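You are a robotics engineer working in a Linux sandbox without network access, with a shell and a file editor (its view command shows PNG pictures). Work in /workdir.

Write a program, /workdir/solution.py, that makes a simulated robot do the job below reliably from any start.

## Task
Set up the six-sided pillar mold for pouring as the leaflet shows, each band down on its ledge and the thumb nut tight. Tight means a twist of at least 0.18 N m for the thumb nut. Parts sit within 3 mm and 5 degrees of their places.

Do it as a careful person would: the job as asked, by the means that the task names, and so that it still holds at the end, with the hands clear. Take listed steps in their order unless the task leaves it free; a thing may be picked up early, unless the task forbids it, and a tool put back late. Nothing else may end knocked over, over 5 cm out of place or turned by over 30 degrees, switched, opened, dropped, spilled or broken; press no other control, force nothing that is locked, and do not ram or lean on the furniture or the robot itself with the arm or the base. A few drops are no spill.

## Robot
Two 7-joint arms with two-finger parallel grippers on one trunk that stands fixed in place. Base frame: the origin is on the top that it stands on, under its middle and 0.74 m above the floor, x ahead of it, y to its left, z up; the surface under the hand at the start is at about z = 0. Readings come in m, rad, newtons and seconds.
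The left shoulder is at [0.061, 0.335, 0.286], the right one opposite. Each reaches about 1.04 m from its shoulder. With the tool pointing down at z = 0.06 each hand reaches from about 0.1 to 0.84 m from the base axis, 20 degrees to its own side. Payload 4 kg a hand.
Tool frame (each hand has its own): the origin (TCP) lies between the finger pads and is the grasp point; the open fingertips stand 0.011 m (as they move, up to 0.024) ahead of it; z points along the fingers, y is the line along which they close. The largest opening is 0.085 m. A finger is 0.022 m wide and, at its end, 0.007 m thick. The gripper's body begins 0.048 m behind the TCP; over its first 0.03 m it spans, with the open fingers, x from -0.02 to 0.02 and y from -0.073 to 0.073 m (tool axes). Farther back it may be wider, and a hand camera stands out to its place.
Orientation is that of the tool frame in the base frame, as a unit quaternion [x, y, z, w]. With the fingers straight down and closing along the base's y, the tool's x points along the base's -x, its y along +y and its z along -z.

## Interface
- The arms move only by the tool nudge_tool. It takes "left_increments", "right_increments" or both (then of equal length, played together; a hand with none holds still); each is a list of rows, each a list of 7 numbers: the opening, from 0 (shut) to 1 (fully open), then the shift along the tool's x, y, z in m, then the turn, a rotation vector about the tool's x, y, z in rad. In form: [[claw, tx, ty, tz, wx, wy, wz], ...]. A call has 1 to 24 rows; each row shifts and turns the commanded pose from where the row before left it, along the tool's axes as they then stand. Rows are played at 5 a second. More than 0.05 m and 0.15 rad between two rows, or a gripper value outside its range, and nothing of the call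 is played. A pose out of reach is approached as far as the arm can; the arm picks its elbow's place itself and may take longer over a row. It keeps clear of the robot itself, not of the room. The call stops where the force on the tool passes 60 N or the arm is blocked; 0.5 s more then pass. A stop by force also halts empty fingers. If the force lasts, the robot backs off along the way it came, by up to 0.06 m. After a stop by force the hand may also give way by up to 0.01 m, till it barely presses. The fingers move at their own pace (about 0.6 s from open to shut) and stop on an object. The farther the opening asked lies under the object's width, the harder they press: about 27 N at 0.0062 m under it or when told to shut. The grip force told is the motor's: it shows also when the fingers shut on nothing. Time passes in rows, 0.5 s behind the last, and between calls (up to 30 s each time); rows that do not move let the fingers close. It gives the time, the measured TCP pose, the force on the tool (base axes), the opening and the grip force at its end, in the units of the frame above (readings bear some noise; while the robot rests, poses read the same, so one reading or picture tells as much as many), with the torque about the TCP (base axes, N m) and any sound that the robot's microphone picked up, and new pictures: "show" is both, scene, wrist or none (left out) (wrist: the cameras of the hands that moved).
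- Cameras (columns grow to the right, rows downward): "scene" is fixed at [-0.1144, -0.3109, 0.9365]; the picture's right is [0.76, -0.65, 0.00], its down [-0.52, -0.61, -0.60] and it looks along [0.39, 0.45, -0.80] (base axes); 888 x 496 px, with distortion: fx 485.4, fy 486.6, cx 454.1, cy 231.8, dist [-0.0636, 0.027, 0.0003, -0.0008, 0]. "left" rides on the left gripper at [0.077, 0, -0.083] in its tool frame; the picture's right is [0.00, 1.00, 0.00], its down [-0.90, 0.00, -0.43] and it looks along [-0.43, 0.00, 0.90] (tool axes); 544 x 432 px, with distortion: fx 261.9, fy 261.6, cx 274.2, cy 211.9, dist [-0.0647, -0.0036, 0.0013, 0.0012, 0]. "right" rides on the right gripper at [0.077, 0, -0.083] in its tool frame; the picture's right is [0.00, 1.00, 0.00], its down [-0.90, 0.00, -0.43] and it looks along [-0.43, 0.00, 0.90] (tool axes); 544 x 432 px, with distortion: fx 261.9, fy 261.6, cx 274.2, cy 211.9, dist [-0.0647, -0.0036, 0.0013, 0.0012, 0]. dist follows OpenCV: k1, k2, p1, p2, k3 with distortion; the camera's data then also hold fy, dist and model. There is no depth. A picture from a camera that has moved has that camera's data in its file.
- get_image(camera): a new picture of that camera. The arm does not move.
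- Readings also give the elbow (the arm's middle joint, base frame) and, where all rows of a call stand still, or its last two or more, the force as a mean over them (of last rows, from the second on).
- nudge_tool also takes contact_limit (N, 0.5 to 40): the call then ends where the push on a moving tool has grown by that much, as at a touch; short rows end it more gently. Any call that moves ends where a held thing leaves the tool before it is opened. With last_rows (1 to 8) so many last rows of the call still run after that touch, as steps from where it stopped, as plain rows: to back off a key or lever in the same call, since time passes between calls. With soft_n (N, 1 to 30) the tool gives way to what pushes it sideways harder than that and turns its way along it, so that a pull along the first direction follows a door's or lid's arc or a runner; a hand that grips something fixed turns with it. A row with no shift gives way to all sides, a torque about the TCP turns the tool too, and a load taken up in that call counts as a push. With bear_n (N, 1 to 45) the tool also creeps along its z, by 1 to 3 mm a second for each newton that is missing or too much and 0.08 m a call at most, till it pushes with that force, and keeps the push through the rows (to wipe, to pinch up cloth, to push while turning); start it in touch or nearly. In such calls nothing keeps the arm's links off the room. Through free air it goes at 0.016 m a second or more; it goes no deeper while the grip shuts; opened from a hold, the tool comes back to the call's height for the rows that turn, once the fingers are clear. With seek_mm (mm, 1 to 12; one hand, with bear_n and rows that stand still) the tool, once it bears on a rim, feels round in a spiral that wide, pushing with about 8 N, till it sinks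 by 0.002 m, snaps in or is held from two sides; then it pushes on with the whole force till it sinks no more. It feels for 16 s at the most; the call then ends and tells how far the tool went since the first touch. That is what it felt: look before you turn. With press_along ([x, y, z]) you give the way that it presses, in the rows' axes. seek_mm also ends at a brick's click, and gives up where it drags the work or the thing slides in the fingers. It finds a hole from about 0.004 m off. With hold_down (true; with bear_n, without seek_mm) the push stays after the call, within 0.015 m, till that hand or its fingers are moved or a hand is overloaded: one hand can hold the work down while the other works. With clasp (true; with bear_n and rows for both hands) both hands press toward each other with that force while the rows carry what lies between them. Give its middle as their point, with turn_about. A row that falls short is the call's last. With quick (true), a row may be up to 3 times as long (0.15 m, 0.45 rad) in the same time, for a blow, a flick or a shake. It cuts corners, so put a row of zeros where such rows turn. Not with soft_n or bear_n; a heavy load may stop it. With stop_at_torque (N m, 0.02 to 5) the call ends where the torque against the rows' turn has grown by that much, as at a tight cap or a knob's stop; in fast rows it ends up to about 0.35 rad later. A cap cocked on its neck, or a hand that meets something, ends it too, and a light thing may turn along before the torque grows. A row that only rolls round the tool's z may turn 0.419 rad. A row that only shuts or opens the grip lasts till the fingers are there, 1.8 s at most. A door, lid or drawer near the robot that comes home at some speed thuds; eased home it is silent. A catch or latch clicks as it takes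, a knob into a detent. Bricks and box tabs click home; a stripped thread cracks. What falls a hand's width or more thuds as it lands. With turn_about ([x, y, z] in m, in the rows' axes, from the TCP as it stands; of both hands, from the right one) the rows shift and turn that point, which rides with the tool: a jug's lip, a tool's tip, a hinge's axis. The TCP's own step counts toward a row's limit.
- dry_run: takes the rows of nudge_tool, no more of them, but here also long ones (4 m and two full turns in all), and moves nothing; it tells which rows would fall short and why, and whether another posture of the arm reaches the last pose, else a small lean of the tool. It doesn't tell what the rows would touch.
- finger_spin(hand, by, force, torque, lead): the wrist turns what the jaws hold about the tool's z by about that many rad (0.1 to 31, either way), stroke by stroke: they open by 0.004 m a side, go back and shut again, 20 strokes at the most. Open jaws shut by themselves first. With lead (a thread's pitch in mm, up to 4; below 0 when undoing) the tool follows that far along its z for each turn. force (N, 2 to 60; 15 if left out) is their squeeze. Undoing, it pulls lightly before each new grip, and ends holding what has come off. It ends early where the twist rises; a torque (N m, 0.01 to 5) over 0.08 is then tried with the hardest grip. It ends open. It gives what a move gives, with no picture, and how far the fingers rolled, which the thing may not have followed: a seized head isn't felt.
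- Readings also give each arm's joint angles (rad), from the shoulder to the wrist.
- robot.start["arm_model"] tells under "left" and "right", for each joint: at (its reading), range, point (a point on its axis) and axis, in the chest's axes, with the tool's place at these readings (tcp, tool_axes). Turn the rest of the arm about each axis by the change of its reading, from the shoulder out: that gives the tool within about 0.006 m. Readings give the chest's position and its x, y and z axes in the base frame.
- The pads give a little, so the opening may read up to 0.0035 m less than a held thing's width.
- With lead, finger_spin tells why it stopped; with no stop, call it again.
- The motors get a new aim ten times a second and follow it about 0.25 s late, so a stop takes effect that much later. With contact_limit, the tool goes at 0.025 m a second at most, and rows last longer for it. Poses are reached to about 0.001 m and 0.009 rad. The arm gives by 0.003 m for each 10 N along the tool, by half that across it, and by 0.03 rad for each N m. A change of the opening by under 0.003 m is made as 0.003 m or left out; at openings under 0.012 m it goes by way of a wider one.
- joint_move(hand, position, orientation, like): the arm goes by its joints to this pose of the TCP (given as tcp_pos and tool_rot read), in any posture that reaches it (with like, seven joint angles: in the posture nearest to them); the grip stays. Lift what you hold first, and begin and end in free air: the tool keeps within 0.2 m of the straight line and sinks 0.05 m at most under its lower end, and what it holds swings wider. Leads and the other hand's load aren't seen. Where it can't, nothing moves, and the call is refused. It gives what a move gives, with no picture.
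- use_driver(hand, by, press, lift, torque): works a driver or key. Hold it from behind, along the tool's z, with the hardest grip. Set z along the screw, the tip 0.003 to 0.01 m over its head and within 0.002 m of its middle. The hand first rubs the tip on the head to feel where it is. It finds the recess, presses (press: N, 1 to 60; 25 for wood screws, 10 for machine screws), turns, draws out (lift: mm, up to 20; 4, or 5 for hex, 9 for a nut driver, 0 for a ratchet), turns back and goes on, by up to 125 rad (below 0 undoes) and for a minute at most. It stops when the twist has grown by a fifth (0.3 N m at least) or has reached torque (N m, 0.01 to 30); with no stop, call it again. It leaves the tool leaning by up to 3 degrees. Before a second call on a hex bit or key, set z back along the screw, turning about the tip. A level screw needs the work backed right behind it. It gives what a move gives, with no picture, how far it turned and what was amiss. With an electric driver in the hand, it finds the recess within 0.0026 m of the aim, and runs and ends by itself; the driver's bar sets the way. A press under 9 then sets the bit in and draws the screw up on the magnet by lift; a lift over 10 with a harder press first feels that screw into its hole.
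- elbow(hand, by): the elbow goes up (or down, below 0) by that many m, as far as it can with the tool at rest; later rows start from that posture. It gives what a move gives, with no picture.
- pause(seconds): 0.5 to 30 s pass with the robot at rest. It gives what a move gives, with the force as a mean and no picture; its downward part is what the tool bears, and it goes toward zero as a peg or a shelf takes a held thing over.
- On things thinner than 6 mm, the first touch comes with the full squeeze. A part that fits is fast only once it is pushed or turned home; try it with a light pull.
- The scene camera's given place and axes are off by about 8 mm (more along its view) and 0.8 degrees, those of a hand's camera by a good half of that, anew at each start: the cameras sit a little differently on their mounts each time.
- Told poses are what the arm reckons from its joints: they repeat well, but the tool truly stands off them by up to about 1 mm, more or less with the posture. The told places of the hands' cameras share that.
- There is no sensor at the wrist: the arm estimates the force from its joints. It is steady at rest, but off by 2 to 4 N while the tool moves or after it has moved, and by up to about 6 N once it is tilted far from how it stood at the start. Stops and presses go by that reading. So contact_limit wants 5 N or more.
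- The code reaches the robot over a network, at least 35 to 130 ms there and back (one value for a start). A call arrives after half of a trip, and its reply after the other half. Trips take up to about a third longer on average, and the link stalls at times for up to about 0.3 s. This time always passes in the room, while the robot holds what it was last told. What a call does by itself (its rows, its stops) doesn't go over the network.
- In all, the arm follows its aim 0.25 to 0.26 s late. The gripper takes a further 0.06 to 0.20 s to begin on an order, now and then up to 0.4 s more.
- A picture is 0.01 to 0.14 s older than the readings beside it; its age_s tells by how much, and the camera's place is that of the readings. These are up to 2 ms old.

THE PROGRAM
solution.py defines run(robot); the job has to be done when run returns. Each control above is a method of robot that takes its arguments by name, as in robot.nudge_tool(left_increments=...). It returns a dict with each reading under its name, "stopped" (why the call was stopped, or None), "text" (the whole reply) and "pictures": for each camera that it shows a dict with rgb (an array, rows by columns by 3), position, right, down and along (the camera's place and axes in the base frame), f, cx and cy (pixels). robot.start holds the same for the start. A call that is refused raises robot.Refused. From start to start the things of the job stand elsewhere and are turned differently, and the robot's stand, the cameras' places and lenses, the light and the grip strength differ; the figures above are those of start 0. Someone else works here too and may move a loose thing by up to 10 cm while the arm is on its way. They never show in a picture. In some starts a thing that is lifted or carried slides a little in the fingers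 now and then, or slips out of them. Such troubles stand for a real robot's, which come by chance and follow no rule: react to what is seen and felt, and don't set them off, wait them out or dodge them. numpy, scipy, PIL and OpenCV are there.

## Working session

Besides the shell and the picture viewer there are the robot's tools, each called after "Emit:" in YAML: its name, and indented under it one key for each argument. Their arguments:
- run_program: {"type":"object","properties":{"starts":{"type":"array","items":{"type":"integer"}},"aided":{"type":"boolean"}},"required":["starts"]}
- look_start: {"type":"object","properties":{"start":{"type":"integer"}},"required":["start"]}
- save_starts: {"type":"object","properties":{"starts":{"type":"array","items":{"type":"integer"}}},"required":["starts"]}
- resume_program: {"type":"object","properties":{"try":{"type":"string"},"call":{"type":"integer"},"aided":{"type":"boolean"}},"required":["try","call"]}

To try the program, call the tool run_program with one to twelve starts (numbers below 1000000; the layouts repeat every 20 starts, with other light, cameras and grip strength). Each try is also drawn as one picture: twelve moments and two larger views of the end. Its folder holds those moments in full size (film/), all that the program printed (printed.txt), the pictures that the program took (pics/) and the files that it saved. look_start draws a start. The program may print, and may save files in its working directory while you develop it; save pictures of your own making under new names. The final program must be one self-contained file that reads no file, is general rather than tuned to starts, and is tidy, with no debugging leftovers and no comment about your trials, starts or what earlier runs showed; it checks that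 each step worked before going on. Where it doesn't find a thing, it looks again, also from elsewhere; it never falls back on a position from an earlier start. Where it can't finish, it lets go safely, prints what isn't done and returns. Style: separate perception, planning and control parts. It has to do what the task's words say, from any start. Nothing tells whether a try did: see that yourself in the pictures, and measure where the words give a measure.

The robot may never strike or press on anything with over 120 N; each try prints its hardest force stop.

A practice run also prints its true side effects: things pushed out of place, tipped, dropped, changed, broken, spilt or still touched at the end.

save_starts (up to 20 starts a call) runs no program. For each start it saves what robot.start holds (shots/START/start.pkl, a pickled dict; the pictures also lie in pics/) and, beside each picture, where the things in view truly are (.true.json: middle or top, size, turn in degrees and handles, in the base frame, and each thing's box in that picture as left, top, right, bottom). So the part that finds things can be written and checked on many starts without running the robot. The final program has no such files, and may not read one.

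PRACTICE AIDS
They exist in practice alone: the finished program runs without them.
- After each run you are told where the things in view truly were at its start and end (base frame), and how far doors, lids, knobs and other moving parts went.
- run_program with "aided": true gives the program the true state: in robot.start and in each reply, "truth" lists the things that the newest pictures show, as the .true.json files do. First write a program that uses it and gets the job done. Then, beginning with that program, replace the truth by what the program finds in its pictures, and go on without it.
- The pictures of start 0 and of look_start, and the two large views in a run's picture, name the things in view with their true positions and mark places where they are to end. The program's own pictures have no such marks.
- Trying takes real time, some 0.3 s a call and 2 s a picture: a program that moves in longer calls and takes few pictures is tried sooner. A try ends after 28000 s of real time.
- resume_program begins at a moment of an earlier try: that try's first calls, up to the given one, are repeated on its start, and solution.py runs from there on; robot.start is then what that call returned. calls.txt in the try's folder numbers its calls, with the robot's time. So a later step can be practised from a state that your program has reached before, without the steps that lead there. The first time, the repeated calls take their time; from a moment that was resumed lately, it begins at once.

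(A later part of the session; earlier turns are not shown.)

```bash
cd /workdir; ls; wc -l src/*.py dev/*.py; cat mk.sh; cat src/00_head.py src/10_geom.py src/20_models.py
```

```text
dev
mk.sh
pics
runs
shots
solution.py
src
src_v1
start0
tab.py
view
    17 src/00_head.py
   222 src/10_geom.py
   214 src/20_models.py
   315 src/30_perception.py
   214 src/35_scene.py
   412 src/40_planning.py
   546 src/50_control.py
    10 dev/an2.py
    27 dev/cal1.py
    13 dev/cmp.py
    49 dev/collect.py
    17 dev/crops.py
    23 dev/dims1.py
    30 dev/dims2.py
    11 dev/ed.py
    59 dev/exp1.py
    34 dev/exp2.py
    20 dev/exp3.py
    58 dev/exp4.py
    54 dev/exp5.py
    10 dev/exp6.py
    18 dev/handchk.py
    51 dev/lib0.py
    34 dev/load.py
     9 dev/mast.py
    28 dev/shapes0.py
     9 dev/sheet.py
    11 dev/show.py
    16 dev/sur.py
    22 dev/t1.py
    24 dev/t2.py
     9 dev/t3.py
    12 dev/t4.py
    18 dev/t5.py
    29 dev/t6.py
    25 dev/t7.py
    52 dev/tail.py
    93 dev/vis0.py
    19 dev/z.py
  2834 total
#!/bin/sh
cd /workdir; cat src/*.py > solution.py; [ "$1" = final ] || cat dev/tail.py >> solution.py; python -m pyflakes solution.py 2>/dev/null; python -c "import ast;ast.parse(open('solution.py').read())"; wc -l solution.py
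"""Assembles the six-sided pillar mold as its leaflet shows.

Order: wick pin into the foot, seal over the pin, both halves, wide band, narrow band,
centering cap, thumb nut. Sections: geometry, models, perception, planning, control.
Lengths are in metres, poses are 4x4 matrices in the base frame unless named otherwise.
"""
import itertools
from contextlib import contextmanager
from dataclasses import dataclass, field
from functools import cached_property, lru_cache

import cv2
import numpy as np
from scipy import ndimage
from scipy.spatial import ConvexHull
from scipy.spatial.transform import Rotation

# ======================================================================================
# Geometry
# ======================================================================================

UP = np.array([0.0, 0.0, 1.0])
SIXTH = np.pi / 3
MM = 0.001
DEG = np.pi / 180
FINGERS_DOWN = np.diag([1.0, -1.0, -1.0, 1.0])


def norm(v):
    return np.linalg.norm(v, axis=-1)


def dot(a, b):
    return np.sum(a * b, axis=-1)


def unit(v):
    return v / np.maximum(norm(v), 1e-12)[..., None]


def wrap(angle, period=2 * np.pi):
    return (angle + period / 2) % period - period / 2


def pose(position=(0, 0, 0), rotvec=(0, 0, 0)):
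    T = np.eye(4)
    T[:3, :3] = cv2.Rodrigues(np.asarray(rotvec, float))[0]
    T[:3, 3] = position
    return T


def shift(x=0.0, y=0.0, z=0.0):
    return pose((x, y, z))


def turn(yaw):
    return pose(rotvec=(0, 0, yaw))


def tool_pose(position, yaw, tilt=0.0, roll=0.0):
    """Yaw is the camera's side of the hand; tilt leans the hand to that side."""
    return pose(position) @ turn(yaw) @ pose(rotvec=(roll, 0, 0)) @ pose(rotvec=(0, tilt, 0)) @ FINGERS_DOWN


def tool_angles(T):
    """The (yaw, tilt, roll) of tool_pose."""
    yaw, roll, tilt = Rotation.from_matrix((T @ FINGERS_DOWN)[:3, :3]).as_euler("ZXY")
    return np.array([yaw, tilt, roll])


def inverse(T):
    inv = np.eye(4)
    inv[:3, :3] = T[:3, :3].T
    inv[:3, 3] = -T[:3, :3].T @ T[:3, 3]
    return inv


def apply(T, points):
    """Moves points by a pose, or by each of a stack of poses."""
    return np.asarray(points) @ np.swapaxes(T[..., :3, :3], -1, -2) + (T[:, None, :3, 3] if T.ndim == 3 else T[:3, 3])


def rotvec_of(R):
    return Rotation.from_matrix(R[:3, :3]).as_rotvec()


def yaw_of(T):
    return np.arctan2(T[1, 0] - T[0, 1], T[0, 0] + T[1, 1])


def lean_of(T):
    return np.arccos(np.clip(T[2, 2], -1, 1))


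def gap(A, B):
    """Distance and angle between two poses."""
    return norm(A[:3, 3] - B[:3, 3]), norm(rotvec_of(A[:3, :3].T @ B[:3, :3]))


def blend(A, B, t):
    T = A @ pose(rotvec=t * rotvec_of(A[:3, :3].T @ B[:3, :3]))
    T[:3, 3] = (1 - t) * A[:3, 3] + t * B[:3, 3]
    return T


def line(A, B, step=0.04, turn_step=0.13):
    """Evenly spaced poses from just after A up to B."""
    distance, angle = gap(A, B)
    count = max(1, int(np.ceil(max(distance / step, angle / turn_step))))
    return [blend(A, B, (i + 1) / count) for i in range(count)]


class Solid:
    """A faceted shape: triangles that hide things, and edges that show in pictures.

    An edge is a row of (start, end, normal of one face, normal of the other). Sharp edges
    show whenever one of their faces does; smooth ones only as outline.
    """

    def __init__(self, triangles=(), edges=(), smooth=()):
        self.triangles = np.reshape(triangles, (-1, 3, 3))
        self.edges = np.reshape(edges, (-1, 4, 3))
        self.smooth = np.asarray(smooth, bool)

    @property
    def middle(self):
        return (self.triangles.min(axis=(0, 1)) + self.triangles.max(axis=(0, 1))) / 2

    def __add__(self, other):
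        return Solid(np.concatenate([self.triangles, other.triangles]),
                     np.concatenate([self.edges, other.edges]),
                     np.concatenate([self.smooth, other.smooth]))

    def moved(self, T):
        edges = np.concatenate([apply(T, self.edges[:, :2]), self.edges[:, 2:] @ T[:3, :3].T], 1)
        return Solid(apply(T, self.triangles), edges, self.smooth)

    def sample(self, spacing):
        """Points along the edges, and the edge of each."""
        counts = np.ceil(norm(self.edges[:, 1] - self.edges[:, 0]) / spacing).astype(int)
        index = np.repeat(np.arange(len(counts)), counts)
        along = (np.arange(len(index)) - (np.cumsum(counts) - counts)[index] + 0.5) / counts[index]
        start, end = self.edges[index, 0], self.edges[index, 1]
        return start + along[:, None] * (end - start), index

    def lying(self, down):
        """The pose, over the origin, in which it lies on the face of its hull that looks about this way."""
        faces = ConvexHull(self.triangles.reshape(-1, 3)).equations
        depths = -(faces[:, :3] @ self.middle + faces[:, 3])
        face = np.argmax(faces[:, :3] @ down / depths)
        normal = faces[face, :3]
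        axis = np.cross(normal, -UP) if abs(normal[2]) < 0.999 else np.array([1.0, 0.0, 0.0])
        return pose((0, 0, depths[face]), unit(axis) * np.arccos(np.clip(-normal[2], -1, 1))) @ shift(*-self.middle)

    def plain(self):
        """The same shape as a mere occluder."""
        return Solid(self.triangles)


def loft(profile_mm, sides=6, count=None):
    """Sweeps a closed (apothem, height) profile round z, clockwise seen with the axis at left."""
    profile = np.array(profile_mm, float) * MM
    count = count or sides
    angles = 2 * np.pi / sides * np.arange(count + 1)
    stretch = 1 / np.cos(np.pi / sides) if sides <= 8 else 1.0
    ring = [np.stack([r * stretch * np.cos(angles), r * stretch * np.sin(angles), np.full(count + 1, z)], 1)
            for r, z in profile]

    def normal(i, k):
        dr, dz = profile[(i + 1) % len(profile)] - profile[i % len(profile)]
        a = 2 * np.pi / sides * (k + 0.5)
        return unit([-dz * np.cos(a), -dz * np.sin(a), dr])

    triangles, edges, smooth = [], [], []
    for i, (r, z) in enumerate(profile):
        j = (i + 1) % len(profile)
        if r == 0 and profile[j, 0] == 0:
            continue
        for k in range(count):
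            if r > 0:
                triangles.append([ring[i][k], ring[j][k], ring[i][k + 1]])
                edges.append([ring[i][k], ring[i][k + 1], normal(i - 1, k), normal(i, k)])
                smooth.append(False)
            if profile[j, 0] > 0:
                triangles.append([ring[j][k], ring[j][k + 1], ring[i][k + 1]])
        for k in range(count + (count < sides)):
            faces = [normal(i, k - 1), normal(i, k)]
            if count < sides and k in (0, count):
                faces[k > 0] = np.array([0.0, -1.0, 0.0])
            elif z == profile[j, 1]:
                continue
            edges.append([ring[i][k], ring[j][k], *faces])
            smooth.append(sides > 8)
    return Solid(triangles, edges, smooth)


def slab(low, high):
    """A box between two corners."""
    low, high = np.array(low, float), np.array(high, float)
    cube = loft([(0, 500), (500, 500), (500, -500), (0, -500)], 4).moved(turn(np.pi / 4))
    cube.triangles = cube.triangles * (high - low) + (high + low) / 2
    cube.edges[:, :2] = cube.edges[:, :2] * (high - low) + (high + low) / 2
    return cube


@dataclass
class Block:
    """An obstacle: a rectangle grown by a radius, between two heights along its own z."""

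    T: np.ndarray
    half_x: float
    half_y: float
    radius: float
    low: float
    high: float

    def moved(self, T):
        return Block(T @ self.T, self.half_x, self.half_y, self.radius, self.low, self.high)

    def distance(self, points):
        local = (points - self.T[:3, 3]) @ self.T[:3, :3]
        x, y = np.abs(local[..., 0]) - self.half_x, np.abs(local[..., 1]) - self.half_y
        side = np.hypot(np.maximum(x, 0), np.maximum(y, 0)) + np.minimum(np.maximum(x, y), 0) - self.radius
        end = np.maximum(self.low - local[..., 2], local[..., 2] - self.high)
        return np.hypot(np.maximum(side, 0), np.maximum(end, 0)) + np.minimum(np.maximum(side, end), 0)


def post(radius, high, low=0.0, x=0.0, y=0.0):
    return Block(shift(x, y), 0.0, 0.0, radius, low, high)


def rod(start, end, radius):
    """A block round the line between two points."""
    line = np.asarray(end) - start
    length = norm(line)
    aim = unit(np.cross(UP, line)) * np.arccos(line[2] / length)
    return Block(pose(start, aim), 0.0, 0.0, radius, -radius, length + radius)


# ======================================================================================
# Models of the parts and of the robot
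# ======================================================================================


OPEN = 0.085
SIDE = np.array([0.0, 1.0, 0.0])


@dataclass(eq=False)
class Hold:
    """Where the pads take a part, in its frame. Only a true hold is exact enough for putting it in."""

    point: np.ndarray
    closing: np.ndarray
    width: float
    true: bool = True

    @property
    def least_opening(self):
        """The fingers are empty if they read less."""
        return max(0.4 * self.width, self.width - 0.009)

    @property
    def let_go_opening(self):
        return min(OPEN, 1.2 * self.width + 0.01)


@dataclass(eq=False)
class Kind:
    """A kind of thing. Its frame lies under its axis; a corner of its hexagon points along x."""

    name: str
    solid: Solid
    blocks: list
    tint: tuple                 # colour beside the table's: log of red/green, blue/green, brightness
    clarity: float              # the share of its outline that has to show in a picture
    period: float = SIXTH       # the turn about z that leaves it looking the same
    downs: tuple = (SIDE, UP)   # what may face the table once it has fallen
    holds: list = field(default_factory=list)
    most_tilt: float = 25 * DEG     # of the hand that puts it in
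    seat: float = 0.0           # height of its underside in the finished mold,
    entry: float = 0.0          # where it first meets the mold,
    release: float = 0.0        # and where the hand lets go of it
    push: float = 12.0          # the force at which lowering it ends
    slack: float = 0.005        # how far over the release height that may be
    tolerance: float = 0.0025   # how far over its seat the cameras may then see it

    @cached_property
    def rests(self):
        """The ways in which it stays on a table, upright first."""
        return [np.eye(4)] + [self.solid.lying(down) for down in self.downs]

    @property
    def twins(self):
        """The turns that leave it looking the same."""
        return [turn(yaw) for yaw in np.arange(0, 6.2, self.period or SIXTH / 2)]


def level(angle):
    return np.array([np.cos(angle), np.sin(angle), 0.0])


def across_flats(height, width, count=3):
    return [Hold(height * UP, level(SIXTH / 2 + np.pi / count * k), width) for k in range(count)]


def across_corners(height, width, count=3):
    return [Hold(height * UP, level(SIXTH * k), width / np.cos(SIXTH / 2), true=False) for k in range(count)]


def on_wall(side, along=0.0):
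    """The hold near the top of a half's middle wall (side 0) or of a side wall."""
    normal = level(np.pi / 2 + side * SIXTH)
    return Hold(0.0224 * normal + along * np.cross(UP, normal) + 0.101 * UP, normal, 0.003, true=not side)


def band(outer):
    inner = outer - 2.5
    return loft([(inner, 16), (outer, 16), (outer, 0), (inner + 1.5, 0), (inner, 2.5)])


LEAFLET_SLOPE = pose((0, -0.0965, 0.0), (np.arctan2(0.265, 0.193), 0, 0))

LEAFLET = Kind(
    "leaflet", slab((-0.21, 0, -0.001), (0.21, 0.327, 0.001)).moved(LEAFLET_SLOPE),
    [Block(LEAFLET_SLOPE @ shift(0, 0.164), 0.213, 0.166, 0.0, -0.06, 0.004),
     Block(shift(0, 0.03), 0.21, 0.07, 0.0, 0.0, 0.05),
     Block(shift(0, 0.63), 2.0, 0.5, 0.0, 0.0, 0.14),
     Block(shift(0, 0.75), 2.0, 0.5, 0.0, 0.0, 0.36)],
    tint=(-0.06, 0.15, 0.28), clarity=0.15, period=2 * np.pi)
FOOT = Kind(
    "foot", loft([(0, 14), (24.4, 14), (24.4, 26), (26.3, 30), (31.2, 30), (31.2, 13), (62, 13), (62, 0), (0, 0)]),
    [post(0.072, 0.014), post(0.036, 0.030)],
    tint=(-0.20, 0.23, -0.30), clarity=0.30)
PIN = Kind(
    "wick pin",
    loft([(0, 3), (23.7, 3), (23.7, 0), (0, 0)]) + loft([(0, 128), (1.5, 128), (2.5, 126), (2.5, 3), (0, 3)], 24),
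    [post(0.0274, 0.003), post(0.003, 0.128)],
    tint=(-0.07, 0.15, 0.15), clarity=0.30, downs=(SIDE,),
    holds=across_flats(0.090, 0.005, 6) + [Hold(0.05 * UP, level(SIXTH * k), 0.005, true=False) for k in range(3)],
    seat=0.014, entry=0.030, release=0.014)
SEAL = Kind(
    "seal", loft([(0, 24), (20.6, 24), (20.6, 3), (23.7, 3), (23.7, 0), (0, 0)]),
    [post(0.0274, 0.003), post(0.0238, 0.024)],
    tint=(0.62, -0.06, -0.52), clarity=0.38,
    holds=across_flats(0.014, 0.0412) + across_corners(0.0145, 0.0412),
    seat=0.017, entry=0.142, release=0.133, push=25.0)
HALF = Kind(
    "mold half",
    loft([(20.9, 110), (23.9, 110), (23.9, 76), (25.9, 76), (25.9, 22), (28.5, 22), (28.5, 14), (23.9, 14),
          (23.9, 0), (20.9, 0)], 6, 3),
    [Block(turn(k * SIXTH) @ shift(0, 0.0224 + grow), 0.0138, 0.0015 + grow, 0.0, 0.0, top)
     for k in (-1, 0, 1) for grow, top in ((0.0, 0.110), (0.0023, 0.022))],
    tint=(0.0, -0.03, -0.30), clarity=0.17, period=2 * np.pi,
    downs=(SIDE, -SIDE, level(SIXTH / 2), level(np.pi - SIXTH / 2), UP),
    holds=[on_wall(0), on_wall(1, 0.004), on_wall(-1, -0.004)]
    + across_corners(0.095, 0.0478, 1) + across_corners(0.050, 0.0518, 1),
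    most_tilt=4 * DEG, seat=0.020, entry=0.041, release=0.020, slack=0.0045, tolerance=0.0045)
WIDE_BAND = Kind(
    "wide band", band(29.5), [post(0.034, 0.016)],
    tint=(-0.36, 0.55, -0.62), clarity=0.45,
    holds=across_flats(0.0095, 0.059) + across_corners(0.008, 0.059),
    seat=0.042, entry=0.130, release=0.080)
NARROW_BAND = Kind(
    "narrow band", band(27.6), [post(0.032, 0.016)],
    tint=(0.46, -0.62, -0.51), clarity=0.45,
    holds=across_flats(0.0095, 0.0552) + across_corners(0.008, 0.0552),
    seat=0.096, entry=0.130, release=0.096)
CAP = Kind(
    "centering cap",
    loft([(18.8, 15), (28, 15), (28, 0), (24.5, 0), (24.5, 11), (18.8, 11)])
    + loft([(2.8, 15), (8.5, 15), (8.5, 1), (2.8, 1)], 24),
    [post(0.0324, 0.015)],
    tint=(-0.05, 0.14, -0.74), clarity=0.30,
    holds=across_flats(0.009, 0.056) + across_corners(0.0075, 0.056),
    seat=0.1195, entry=0.142, release=0.1195)
NUT = Kind(
    "thumb nut", loft([(0, 20), (13, 20), (14, 19), (14, 8.5), (8.2, 8.5), (8.2, 0), (0, 0)], 24),
    [post(0.014, 0.020)],
    tint=(0.12, -0.52, -0.05), clarity=0.40, period=0.0,
    holds=across_flats(0.0135, 0.028, 6),
    most_tilt=4 * DEG, seat=0.135, entry=0.142, release=0.140, slack=0.0015)

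ORDER = [PIN, SEAL, HALF, HALF, WIDE_BAND, NARROW_BAND, CAP, NUT]


@dataclass(eq=False)
class Thing:
    kind: Kind
    T: np.ndarray
    hold: Hold = None       # if it is held; T is then in the frame of the tool,
    origin: object = None   # and this is the same part where it lay before

    @property
    def held(self):
        return self.hold is not None

    @property
    def middle(self):
        return apply(self.T, self.kind.solid.middle)

    @property
    def top(self):
        return apply(self.T, self.kind.solid.triangles)[..., 2].max()

    @property
    def blocks(self):
        return [block.moved(self.T) for block in self.kind.blocks]


PAD_HALF_WIDTH = 0.011
PAD_DEPTH = 0.008       # a hold's point lies this far behind the fingertips
CAMERA_MOUNT = pose((0.077, 0, -0.083), (0, -np.arctan2(0.43, 0.9028), 0)) @ turn(np.pi / 2)
MAST = [post(0.050, 0.10), Block(shift(-0.03), 0.102, 0.027, 0.0, 0.085, 0.13),
        Block(shift(-0.08), 0.08, 0.0, 0.022, 0.1, 1.0)]


def fingertip(opening):
    """How far the fingertips stand ahead of the TCP; they swing forward as they close."""
    return np.sqrt(0.0571 ** 2 - (opening / 2 - 0.0049) ** 2) - 0.032


def hand_solid(opening):
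    """What of the hand may hide things from its own camera, in the tool frame."""
    y, tip = opening / 2, fingertip(opening)
    link = np.arctan2(y + 0.0077 - 0.0132, tip - 0.0445 + 0.0775)
    finger = (slab((-0.012, y - 0.0005, tip - 0.040), (0.012, y + 0.009, tip + 0.001))
              + slab((-0.014, y + 0.004, tip - 0.040), (0.014, y + 0.016, tip - 0.010))
              + slab((-0.015, y + 0.004, tip - 0.060), (0.015, y + 0.034, tip - 0.036))
              + slab((-0.021, -0.009, 0), (0.021, 0.009, 0.066)).moved(pose((0, 0.0132, -0.0775), (-link, 0, 0)))
              + slab((-0.015, y + 0.02, -0.10), (0.015, 0.074, tip - 0.058)))
    return (finger + finger.moved(turn(np.pi)) + slab((-0.023, -0.04, -0.10), (0.023, 0.04, -0.048))).plain()


@lru_cache(64)
def hand_balls(opening):
    """Balls (x, y, z, radius) that fill the pads, and those that fill the rest of the hand."""
    y, tip = opening / 2, fingertip(opening)
    pad = [(x, y + 0.004, tip - back, 0.004) for x in (-0.0075, 0, 0.0075) for back in (0.0035, 0.010, 0.018)]
    links = [(x, y + 0.007, tip - back, 0.007) for x in (-0.006, 0.006) for back in (0.020, 0.032)]
    elbow = np.array([y + 0.023, tip - 0.050])
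    for t in (0, 0.33, 0.67, 1):
        links.append((0, *((1 - t) * elbow + t * np.array([0.058, -0.080])), 0.013))
        knuckle = (1 - t) * np.array([y + 0.0077, tip - 0.0445]) + t * np.array([0.0132, -0.0775])
        links += [(x, *knuckle, 0.007) for x in (-0.013, 0.013)]
    body = [(x, y, -0.057, 0.009) for x in (-0.011, 0, 0.011) for y in (-0.012, 0, 0.012)]
    body += [(0, 0, -0.092, 0.037), (0, 0, -0.12, 0.042), (0.082, 0, -0.095, 0.030), (0.052, 0, -0.11, 0.022)]
    body += [(-0.058, y, -0.17, 0.024) for y in (-0.026, 0, 0.026)]
    body += [(0, 0, -back, 0.049) for back in (0.16, 0.2, 0.24, 0.28)]
    mirror = np.array([1, -1, 1, 1])
    return np.concatenate([pad, pad * mirror]), np.concatenate([links, links * mirror, body])
```

```bash
cd /workdir; cat src/30_perception.py src/35_scene.py
```

```text
# ======================================================================================
# Perception
# ======================================================================================

OPPONENT = np.array([[1, 1, 1], [1, -1, 0], [1, 1, -2]], np.float32).T
SAMPLE_PX = 3.0


def gradients(channels):
    soft = cv2.GaussianBlur(channels, (0, 0), 0.7)
    return cv2.Sobel(soft, -1, 1, 0) / 8, cv2.Sobel(soft, -1, 0, 1) / 8


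def edge_field(channels):
    """For each pixel, the doubled angle of its edge as a vector that saturates at length 1."""
    gx, gy = gradients(channels)
    total = np.ones((1, 3), np.float32)
    xx, xy, yy = (cv2.transform(product, total) for product in (gx * gx, gx * gy, gy * gy))
    return cv2.merge([xx - yy, 2 * xy]) / (xx + yy + 30)[..., None]


def doubled(tangent):
    """The vector that edge_field holds on a clear edge along this direction."""
    x, y = np.moveaxis(unit(tangent), -1, 0)
    return np.stack([y * y - x * x, -2 * x * y], -1)


def read(image, pixels, interpolation=cv2.INTER_LINEAR):
    return cv2.remap(image, pixels.astype(np.float32), None, interpolation)


def hidden(points, triangles):
    """Which points lie behind a triangle, seen from the origin."""
    a, b, c = np.moveaxis(triangles, 1, 0)
    normal = np.cross(b - a, c - a)
    facing = dot(normal, a) < 0
    a, b, c, normal = a[facing], b[facing], c[facing], normal[facing]
    within = np.all([points @ np.cross(p, q).T <= 0 for p, q in ((a, b), (b, c), (c, a))], axis=0)
    depth = dot(normal, a) / np.minimum(points @ normal.T, -1e-18)
    return np.any(within & (depth < 1 - 0.4 * MM / norm(points)[:, None]), axis=1)


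def showing(solid, points, index, hiders=()):
    """Which edge points of a solid show from the origin."""
    facing = dot(solid.edges[index, 2:], points[:, None]) < 0
    shows = np.where(solid.smooth[index], facing[:, 0] != facing[:, 1], facing.any(axis=1))
    shows[shows] = ~hidden(points[shows], np.concatenate([solid.triangles, *hiders]))
    return shows


@dataclass(eq=False)
class Mount:
    """Where a camera truly sits on its hand."""

    T: np.ndarray = field(default_factory=CAMERA_MOUNT.copy)


class Picture:
    """A picture of a hand's camera. T is the tool's pose when it was taken."""

    def __init__(self, data, tool, mount, opening, load=None):
        self.T = self.told = tool
        self.mount, self.hand, self.load = mount, hand_solid(opening), load
        self.focal = np.array([data["f"], data.get("fy", data["f"])])
        self.centre = np.array([data["cx"], data["cy"]])
        self.distortion = data.get("dist", np.zeros(5))
        self.rgb = data["rgb"].astype(np.float32)
        self.size = np.array(self.rgb.shape[1::-1])
        channels = self.rgb @ OPPONENT
        grain = np.median(np.hypot(*gradients(channels))[:self.size[1] // 2], axis=(0, 1))
        self.channels = channels / np.maximum(grain, 0.2)
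        self.edges = edge_field(self.channels)

    def to_camera(self, held=False):
        """From the base frame, or for a held thing from the tool frame, to the camera's."""
        return inverse(self.mount.T if held else self.T @ self.mount.T)

    def project(self, points):
        k1, k2, p1, p2 = self.distortion[:4]
        depth = np.maximum(points[..., 2], 1e-4)
        x, y = np.clip(points[..., 0] / depth, -4, 4), np.clip(points[..., 1] / depth, -4, 4)
        r2 = np.minimum(x * x + y * y, 3.0)
        radial = 1 + k1 * r2 + k2 * r2 * r2
        return np.stack([x * radial + 2 * p1 * x * y + p2 * (r2 + 2 * x * x),
                         y * radial + p1 * (r2 + 2 * y * y) + 2 * p2 * x * y], -1) * self.focal + self.centre

    def frames(self, pixels):
        return np.all((pixels > 4) & (pixels < self.size - 5), axis=-1)

    def triangles(self, thing):
        return apply(self.to_camera(thing.held) @ thing.T, thing.kind.solid.triangles)

    def hiders(self, things=(), but=None):
        """The triangles of things, of the hand and of its load, in the camera's frame."""
        shapes = [self.triangles(thing) for thing in [*things, self.load] if thing not in (None, but)]
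        return shapes + [apply(self.to_camera(True), self.hand.triangles)]

    def mask(self, shapes):
        mask = np.zeros(self.rgb.shape[:2], np.uint8)
        triangles = np.concatenate(shapes)
        for corners in self.project(triangles[triangles[..., 2].max(axis=1) > 0.02]):
            cv2.fillConvexPoly(mask, np.round(corners * 16).astype(np.int32), 1, shift=4)
        return mask

    def paleness(self):
        """For each pixel, 1 where it is clearly less yellow than the table and -1 where it is not."""
        light, _, yellow = cv2.split(cv2.blur(self.rgb, (3, 3)) @ OPPONENT)
        yellow /= light + 12
        return np.clip((np.percentile(yellow[:self.size[1] // 2], 70) - yellow - 0.07) / 0.03, -1, 1).astype(np.float32)

    def tint(self, thing):
        """A thing's colour beside that of what lies round it, or None if it hardly shows."""
        clear, inside = self.mask(self.hiders()) == 0, self.mask([self.triangles(thing)])
        beside = cv2.dilate(inside, np.ones((31, 31), np.uint8)) > cv2.dilate(inside, np.ones((7, 7), np.uint8))
        pixels = [self.rgb[(region > 0) & clear] for region in (inside, beside)]
        if min(map(len, pixels)) < 60:
            return None
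        red, green, blue = np.subtract(*[np.log(np.median(p, axis=0) + 4) for p in pixels])
        return np.array([red - green, blue - green, green])


class Sighting:
    """The edges of one thing that one picture should show."""

    def __init__(self, picture, thing, others=()):
        self.picture, self.thing = picture, thing
        solid, C = thing.kind.solid, self.frame()
        spacing = SAMPLE_PX * max(norm(apply(C, solid.middle)), 0.08) / picture.focal[0]
        points, index = solid.sample(spacing)
        framed = picture.frames(picture.project(apply(C, points)))
        points, index = points[framed], index[framed]
        shows = showing(solid.moved(C), apply(C, points), index, picture.hiders(others, thing))
        lines = solid.edges[index[shows], 1] - solid.edges[index[shows], 0]
        self.points, self.steps = points[shows], lines / np.ceil(norm(lines) / spacing)[:, None]
        self.weights = np.minimum(norm(self.pixels(C)[1]) / SAMPLE_PX, 1)

    def frame(self):
        return self.picture.to_camera(self.thing.held) @ self.thing.T

    def pixels(self, frames):
        """Where the points fall in the picture, and which way their edges run."""
        at = self.picture.project(apply(frames, self.points))
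        return at, self.picture.project(apply(frames, self.points + self.steps)) - at

    def support(self, poses):
        """For each pose of the thing, how much of its outline falls on edges of the picture."""
        at, tangent = self.pixels(self.picture.to_camera(self.thing.held) @ poses)
        return dot(read(self.picture.edges, at), doubled(tangent)) @ self.weights

    def match(self, radius):
        """Normals, distances along them to the nearest clear edges, and the trust in each."""
        at, tangent = self.pixels(self.frame())
        along = unit(tangent)
        normal = along[:, ::-1] * (-1, 1)
        reach = np.arange(-radius - 1, radius + 1.01, 0.5)
        rays = at[:, None] + reach[:, None] * normal[:, None]
        profile = np.mean([read(self.picture.channels, rays + aside * along[:, None], cv2.INTER_CUBIC)
                           for aside in (-1.5, -0.5, 0.5, 1.5)], axis=0)
        slope = norm(profile[:, 2:] - profile[:, :-2])
        before, here, after = slope[:, :-2], slope[:, 1:-1], slope[:, 2:]
        merit = (here > before) * (here >= after) * np.sqrt(here) * np.exp(-1.4 * (reach[2:-2] / radius) ** 2)
        best = np.arange(len(at)), merit.argmax(axis=1)
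        before, here, after = before[best], here[best], after[best]
        miss = reach[2:-2][best[1]] + 0.25 * (before - after) / np.minimum(before - 2 * here + after, -1e-6)
        trust = (merit[best] > 0) * here ** 2 / (here ** 2 + 100) * self.weights
        return normal, np.where(trust > 0, miss, 0), trust


def sight(pictures, thing, others=()):
    return [s for s in (Sighting(picture, thing, others) for picture in pictures) if s.weights.sum() > 8]


def agreement(sightings, poses=None):
    """How well the pictures bear a thing out at its pose, or at each of these, from 0 to 1."""
    if poses is None:
        return agreement(sightings, sightings[0].thing.T[None])[0] if sightings else 0.0
    return sum(s.support(poses) for s in sightings) / (20 + sum(s.weights.sum() for s in sightings))


class Freedom:
    """Lets a fit shift and turn its owner's pose about a pivot, by about the spread (mm, degrees)."""

    def __init__(self, owner, spread, pivot=None, prior=None):
        self.owner = owner
        self.spread = np.maximum(spread, 1e-3) * np.repeat([MM, DEG], 3)
        self.prior = owner.T if prior is None else prior
        self.pivot = shift(*self.prior[:3, 3]) if pivot is None else pivot

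    def offset(self):
        D = inverse(self.pivot) @ self.owner.T @ inverse(self.prior) @ self.pivot
        return np.concatenate([D[:3, 3], rotvec_of(D)])

    def posed(self, offsets):
        D = np.tile(np.eye(4), (len(offsets), 1, 1))
        D[:, :3, :3], D[:, :3, 3] = Rotation.from_rotvec(offsets[:, 3:]).as_matrix(), offsets[:, :3]
        return self.pivot @ D @ (inverse(self.pivot) @ self.prior)

    def sweep(self, sightings, steps, counts):
        """Moves the owner to the best pose on a grid of offsets."""
        if sightings:
            axes = [step * np.arange(-count, count + 1) for step, count in zip(steps, counts)]
            grid = np.array(list(itertools.product(*axes))) * np.repeat([MM, DEG], 3)
            poses = self.posed(self.offset() + grid)
            scores = np.concatenate([agreement(sightings, poses[i:i + 1000]) for i in range(0, len(poses), 1000)])
            self.owner.T = poses[np.argmax(scores)]


def wobble(picture):
    """The freedom of a picture's pose, which the arm knows only so well."""
    return Freedom(picture, (0.5, 0.5, 0.4, 0.08, 0.08, 0.08), picture.told, picture.told)


def refine(sightings, freedoms, radii=(2.5, 2, 1.5, 1.5)):
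    """Moves the free poses until the outlines lie on the pictures' edges (Gauss-Newton)."""
    slots = {id(freedom.owner): i for i, freedom in enumerate(freedoms)}
    stiffness = 1 / np.concatenate([freedom.spread for freedom in freedoms]) ** 2
    for radius in radii:
        offsets = np.concatenate([freedom.offset() for freedom in freedoms])
        H, pull = np.diag(stiffness), -stiffness * offsets
        for s in sightings:
            picture, held = s.picture, s.thing.held
            normal, miss, trust = s.match(radius)
            trust = trust / (1 + (miss / (0.35 * radius)) ** 2) ** 2 / 0.6 ** 2
            X = apply(s.frame(), s.points)
            slope = np.stack([dot(picture.project(X + 1e-5 * axis) - picture.project(X), normal) / 1e-5
                              for axis in np.eye(3)], 1)
            links = [(s.thing, held, 1), (picture.mount, True, -1)] + [(picture, False, -1)] * (not held)
            J, columns = [], []
            for owner, on_tool, sign in links:
                if id(owner) in slots:
                    i = slots[id(owner)]
                    F = picture.to_camera(on_tool) @ freedoms[i].pivot @ shift(*offsets[6 * i:6 * i + 3])
                    local = sign * slope @ F[:3, :3]
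                    J += [local, np.cross(apply(inverse(F), X), local)]
                    columns += range(6 * i, 6 * i + 6)
            J = np.concatenate(J, 1)
            H[np.ix_(columns, columns)] += J.T @ (J * trust[:, None])
            pull[columns] += J.T @ (trust * miss)
        offsets += np.linalg.solve(H, pull)
        for freedom, offset in zip(freedoms, offsets.reshape(-1, 1, 6)):
            freedom.owner.T = freedom.posed(offset)[0]


class TopView:
    """Several pictures laid over each other on level planes: their edges and their paleness.

    A level edge of a thing falls on one line in all pictures only on the plane of its height.
    """

    def __init__(self, pictures, area, cell, hiders=()):
        self.pictures, self.cell = pictures, cell
        self.grid = np.stack(np.meshgrid(*[np.arange(low, high, cell) for low, high in zip(*area)]), -1)
        self.layers, self.images = {}, []
        for picture in pictures:
            clear = cv2.erode(1 - picture.mask(picture.hiders(hiders)), np.ones((7, 7), np.uint8), borderValue=0)
            pixel = (picture.T @ picture.mount.T)[2, 3] / picture.focal[0]
            blur = 0.3 * cell / pixel
            self.images.append((cv2.GaussianBlur(picture.channels, (0, 0), blur),
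                                cv2.GaussianBlur(picture.paleness(), (0, 0), blur), clear.astype(np.float32)))

    def layer(self, level):
        if level not in self.layers:
            points = np.pad(self.grid, ((0, 0), (0, 0), (0, 1)), constant_values=2 * self.cell * level)
            total, count = 0.0, 0.5
            for picture, images in zip(self.pictures, self.images):
                pixels = picture.project(apply(picture.to_camera(), points).astype(np.float32))
                channels, paleness, clear = (read(image, pixels) for image in images)
                seen = (clear[..., None] > 0.99).astype(np.float32)
                total, count = total + seen * cv2.merge([edge_field(channels), paleness]), count + seen
            self.layers[level] = cv2.split(total / count)
        return self.layers[level]

    def peaks(self, points, wanted, period, count):
        """The best places for a pattern: points, and for each yaw what the layers should hold at them."""
        levels = np.round(points[:, 2] / (2 * self.cell)).astype(int)
        radius = int(norm(points[:, :2]).max() / self.cell) + 2
        best, best_yaw = np.full(self.grid.shape[:2], -np.inf), np.zeros(self.grid.shape[:2])
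        for yaw in np.linspace(0, period, int(period * radius / 2) + 1, endpoint=False):
            cells = np.round(apply(turn(yaw), points)[:, :2] / self.cell).astype(int) + radius
            score = 0.0
            for level, (channel, values) in itertools.product(set(levels), wanted(yaw).items()):
                kernel = np.zeros((2 * radius + 1,) * 2, np.float32)
                np.add.at(kernel, tuple(cells[levels == level].T[::-1]), values[levels == level])
                score += cv2.filter2D(self.layer(level)[channel], -1, kernel, borderType=cv2.BORDER_CONSTANT)
            best_yaw[score > best] = yaw
            best = np.maximum(best, score)
        peaks = np.argwhere((best == ndimage.maximum_filter(best, 7)) & (best > 0))
        peaks = peaks[np.argsort(-best[tuple(peaks.T)])[:count]]
        return [shift(*self.grid[row, column]) @ turn(best_yaw[row, column]) for row, column in peaks]

    def places_of(self, kind, rest, count):
        """The likeliest poses of a kind that stands or lies on the table as rest says."""
        solid = kind.solid.moved(rest)
        points, index = solid.sample(self.cell)
        lines = unit(solid.edges[index, 1] - solid.edges[index, 0])
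        eyes = [turn(a) @ shift(0.18, 0, -0.42) for a in np.arange(8) * np.pi / 4]
        weights = np.mean([showing(solid.moved(E), apply(E, points), index) for E in eyes], axis=0)
        level = (weights > 0) & (np.abs(lines[:, 2]) < 0.3)

        def wanted(yaw):
            return dict(enumerate(doubled(apply(turn(yaw), lines[level])[:, :2]).T * weights[level]))

        period = kind.period if abs(rest[2, 2]) > 0.99 else 2 * np.pi
        return [T @ rest for T in self.peaks(points[level], wanted, period, count)]

    def places_of_leaflet(self, count):
        """The likeliest poses of a pale slope with bare table before it and beside it."""
        face = np.array(list(itertools.product(np.linspace(-0.2, 0.2, 21), np.linspace(0.01, 0.2, 8), [0])))
        beside = np.array(list(itertools.product((-0.24, -0.22, 0.22, 0.24), np.linspace(0, 0.1, 8), [0])))
        before = np.array(list(itertools.product(np.linspace(-0.2, 0.2, 21), (-0.11, -0.13), [0])))
        points = np.concatenate([apply(LEAFLET_SLOPE, face), apply(LEAFLET_SLOPE, beside), before])
        signs = np.where(np.arange(len(points)) < len(face), 1.0, -2.0)
        return self.peaks(points, lambda yaw: {2: signs}, 2 * np.pi, count)


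def nearby(point, radius):
    return point[:2] - radius, point[:2] + radius


class Scene:
    """What is known of the table: the leaflet, the foot, the parts built into it and the loose ones."""

    TABLE = ((-0.08, -0.62), (0.96, 0.62))

    def __init__(self):
        self.mounts = {"left": Mount(), "right": Mount()}
        self.calibrated = False
        self.leaflet = self.foot = None
        self.foot_yaw = 0.0
        self.built = []     # their poses are in the foot's frame
        self.loose = []
        self.fallen = set() # the kinds that may no longer stand upright

    @property
    def mold(self):
        return [self.foot] + [Thing(part.kind, self.foot.T @ part.T) for part in self.built] if self.foot else []

    @property
    def screens(self):
        return [self.leaflet] if self.leaflet else []

    @property
    def things(self):
        return self.screens + self.mold + self.loose

    @property
    def pin_tip(self):
        """In the foot's frame."""
        return apply(self.built[0].T, (0, 0, 0.128))

    def loose_of(self, kind):
        return [thing for thing in self.loose if thing.kind is kind]

    @contextmanager
    def supposing(self, gone, thing):
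        """For a while, one loose part is replaced by another."""
        loose, self.loose = self.loose, [other for other in self.loose if other is not gone] + [thing]
        yield thing
        self.loose = loose

    def others(self, thing):
        """Whatever is near enough to hide some of a thing."""
        return [other for other in self.things if other is not thing
                and (other is self.leaflet or norm(other.middle - thing.middle) < 0.17)]

    def fit(self, pictures, thing, span):
        """Fits a thing on the table to the pictures, moving it by up to span (mm). Returns its sightings."""
        others = self.others(thing)
        size = norm(np.ptp(thing.kind.solid.triangles, axis=(0, 1))[:2])
        freedom = Freedom(thing, (span, span, 0, 0, 0, 10), shift(*thing.middle))
        step = max(1.0, span / 6)
        counts = (round(span / step),) * 2 + (0, 0, 0, 4)
        freedom.sweep(sight(pictures, thing, others), (step, step, 0, 0, 0, step * 2 * MM / size / DEG), counts)
        sightings = sight(pictures, thing, others)
        refine(sightings, [freedom])
        return sightings

    def weigh(self, pictures, thing, span):
        """Fits a thing, and tells how well its outline and its colour show: enough from 1 on."""
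        sightings = self.fit(pictures, thing, span)
        tints = [tint for tint in (s.picture.tint(thing) for s in sightings) if tint is not None]
        if not tints:
            return 0.0
        leeway = 0.08 + 0.45 * norm(thing.kind.tint[:2])
        off = (np.median(tints, axis=0) - thing.kind.tint) / (leeway, leeway, 0.7)
        return agreement(sightings) / thing.kind.clarity / (1 + (norm(off) / 1.3) ** 4)

    def overlaps(self, thing):
        points = apply(thing.T, thing.kind.solid.sample(0.01)[0])
        return any(norm((other.middle - thing.middle)[:2]) < 0.026
                   or any(np.mean(block.distance(points) < -3 * MM) > 0.1 for block in other.blocks)
                   for other in self.others(thing))

    def best_of(self, pictures, kind, places, span=4.0):
        """The thing at the place where the pictures show it best, or None."""
        things = [thing for thing in (Thing(kind, T) for T in places) if not self.overlaps(thing)]
        merits = [self.weigh(pictures, thing, span) * (not self.overlaps(thing)) for thing in things]
        return things[np.argmax(merits)] if things and max(merits) >= 1 else None

    def find_leaflet(self, pictures):
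        places = TopView(pictures, self.TABLE, 0.008).places_of_leaflet(3)
        self.leaflet = self.best_of(pictures, LEAFLET, places, 24)

    def forget_foot(self):
        if self.foot:
            self.foot_yaw, self.foot = yaw_of(self.foot.T), None

    def find_foot(self, pictures):
        """Finds the foot anew; what is built into it keeps about the turn that it had."""
        self.forget_foot()
        for T in TopView(pictures, self.TABLE, 0.005, self.screens).places_of(FOOT, np.eye(4), 3):
            clearest = sorted(pictures, key=lambda picture: -Sighting(picture, Thing(FOOT, T)).weights.sum())
            for picture in clearest[:4]:
                self.foot = self.foot or self.best_of([picture], FOOT, [T], 12)
        if self.foot:
            self.foot.T = self.foot.T @ turn(SIXTH * round((self.foot_yaw - yaw_of(self.foot.T)) / SIXTH))

    def calibrate(self, pictures):
        """Finds how the cameras sit on the hands, from how the foot and the parts show in many pictures."""
        usable = []
        for picture in pictures:
            seen = Thing(FOOT, self.foot.T)
            sightings = sight([picture], seen, self.screens)
            Freedom(seen, np.ones(6)).sweep(sightings, (1.5, 1.5, 0, 0, 0, 2), (13, 13, 0, 0, 0, 1))
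            if agreement(sightings) > FOOT.clarity:
                picture.T = shift(*self.foot.T[:3, 3] - seen.T[:3, 3]) @ picture.T
                usable.append(picture)
        self.adjust(usable, [self.foot], (3, 3, 2.5, 2))
        self.adjust(usable, [self.foot])
        self.calibrated = True

    def adjust(self, pictures, things, radii=(2, 1.5, 1.5)):
        """Fits things, the cameras' mounts and the pictures' poses all together."""
        freedoms = [Freedom(thing, (20, 20, 0, 0, 0, 10)) for thing in things] + [wobble(p) for p in pictures]
        freedoms += [Freedom(mount, (4, 4, 6, 0.5, 0.5, 0.5), CAMERA_MOUNT, CAMERA_MOUNT)
                     for mount in self.mounts.values()]
        refine([s for thing in things for s in sight(pictures, thing, self.others(thing))], freedoms, radii)

    def find_parts(self, pictures, kinds, area=TABLE):
        """Adds a loose part of each kind, the clearest kinds first. Returns the parts that were found."""
        view, known = TopView(pictures, area, 0.002, self.screens), len(self.loose)
        for kind in sorted(kinds, key=lambda kind: -kind.clarity):
            places = view.places_of(kind, np.eye(4), 16 if kind is HALF else 6)
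            thing = None if kind in self.fallen else self.best_of(pictures, kind, places)
            if not thing and self.fallen:
                thing = self.best_of(pictures, kind, places + [T for rest in kind.rests[1:]
                                                              for T in view.places_of(kind, rest, 4)])
            self.loose += [thing] if thing else []
        return self.loose[known:]

    def settle_pose(self, pictures, thing):
        """Lets a fallen part lean as the pictures show it, if they show that clearly."""
        level, others = thing.T, self.others(thing)
        merit = agreement(sight(pictures, thing, others))
        for radii in ((5, 4, 3, 3), (2.5, 2, 1.5, 1.5)):
            refine(sight(pictures, thing, others), [Freedom(thing, (4, 4, 4, 6, 6, 6), shift(*thing.middle))], radii)
        if agreement(sight(pictures, thing, others)) < merit + 0.06:
            thing.T = level

    def drop_strays(self, pictures, point, radius):
        """Takes the loose parts round a point that no longer show at their places off the list. Returns their kinds."""
        strays = [thing for thing in self.loose
                  if norm((thing.middle - point)[:2]) < radius and not self.still_there(pictures, thing, 1.0)]
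        self.loose = [thing for thing in self.loose if thing not in strays]
        return [thing.kind for thing in strays]

    def track(self, pictures, thing):
        """Updates the pose of a thing whose outline still shows at its place."""
        before = thing.T
        if agreement(self.fit(pictures, thing, 6)) < 1.15 * thing.kind.clarity:
            thing.T = before
        return thing.T is not before

    def still_there(self, pictures, thing, margin):
        """Whether a thing's outline shows at its place, by a margin over the least that would do."""
        before = thing.T
        merit = agreement(self.fit(pictures, thing, 3))
        thing.T = before
        return merit >= margin * thing.kind.clarity

    def look_for(self, pictures, thing):
        """Updates the pose of a loose part that shows at its place or near it."""
        if self.still_there(pictures, thing, 1.5):
            return self.track(pictures, thing)
        self.loose.remove(thing)
        view = TopView(pictures, nearby(thing.middle, 0.16), 0.002, self.screens)
        rest = shift(*-thing.T[:2, 3]) @ thing.T if thing.T[2, 2] > 0.99 else shift(*-thing.middle[:2]) @ thing.T
        found = self.best_of(pictures, thing.kind, [thing.T] + view.places_of(thing.kind, rest, 5))
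        self.loose.append(thing)
        if found:
            thing.T = found.T
        return bool(found)

    def check_round(self, picture, thing):
        """Follows the loose parts near a thing that are no longer where they were."""
        for other in [other for other in self.loose if other is not thing and norm(other.middle - thing.middle) < 0.25]:
            if not self.still_there([picture], other, 1.0):
                self.look_for([picture], other)

    def track_load(self, picture, load):
        """Updates how a part sits between the fingers, if it still shows there."""
        before = load.T
        freedom = Freedom(load, (2.0, 0.5, 1.0, 0.7, 4.0, 1.5), shift(z=fingertip(load.hold.width) - PAD_DEPTH))
        refine(sight([picture], load), [freedom])
        steady, merit = load.T, agreement(sight([picture], load))
        for steps, counts in (((1, 0, 1.5, 0, 1.5, 0), (6, 0, 8, 0, 12, 0)), ((0.3, 0.3, 0.5, 0, 0.4, 0), (2,) * 6)):
            freedom.sweep(sight([picture], load), steps, np.multiply(counts, np.array(steps) > 0))
        refine(sight([picture], load), [Freedom(load, freedom.spread / np.repeat([MM, DEG], 3), freedom.pivot)])
        if agreement(sight([picture], load)) < merit + 0.04:
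            load.T = steady
        if agreement(sight([picture], load)) < 0.8 * load.kind.clarity:
            load.T = before
        return load.T is not before

    def find_on_mold(self, pictures, kind, seat):
        """A part on the mold's axis, at its seat or above it, as the pictures show it best; or None."""
        self.track(pictures, self.foot)
        others, best, best_merit = self.others(self.foot) + [self.foot], None, 0.7 * kind.clarity
        for rise in np.arange(0, kind.entry - kind.seat + 0.005, 0.008):
            part = Thing(kind, self.foot.T @ shift(z=rise) @ seat)
            freedom = Freedom(part, (1, 1, 5, 2, 2, 4), shift(*part.T[:3, 3]))
            freedom.sweep(sight(pictures, part, others), (0, 0, 1, 0, 0, 3), (0, 0, 4, 0, 0, 2))
            refine(sight(pictures, part, others), [freedom])
            merit = agreement(sight(pictures, part, others))
            if merit > best_merit:
                best, best_merit = part, merit
        return best
```

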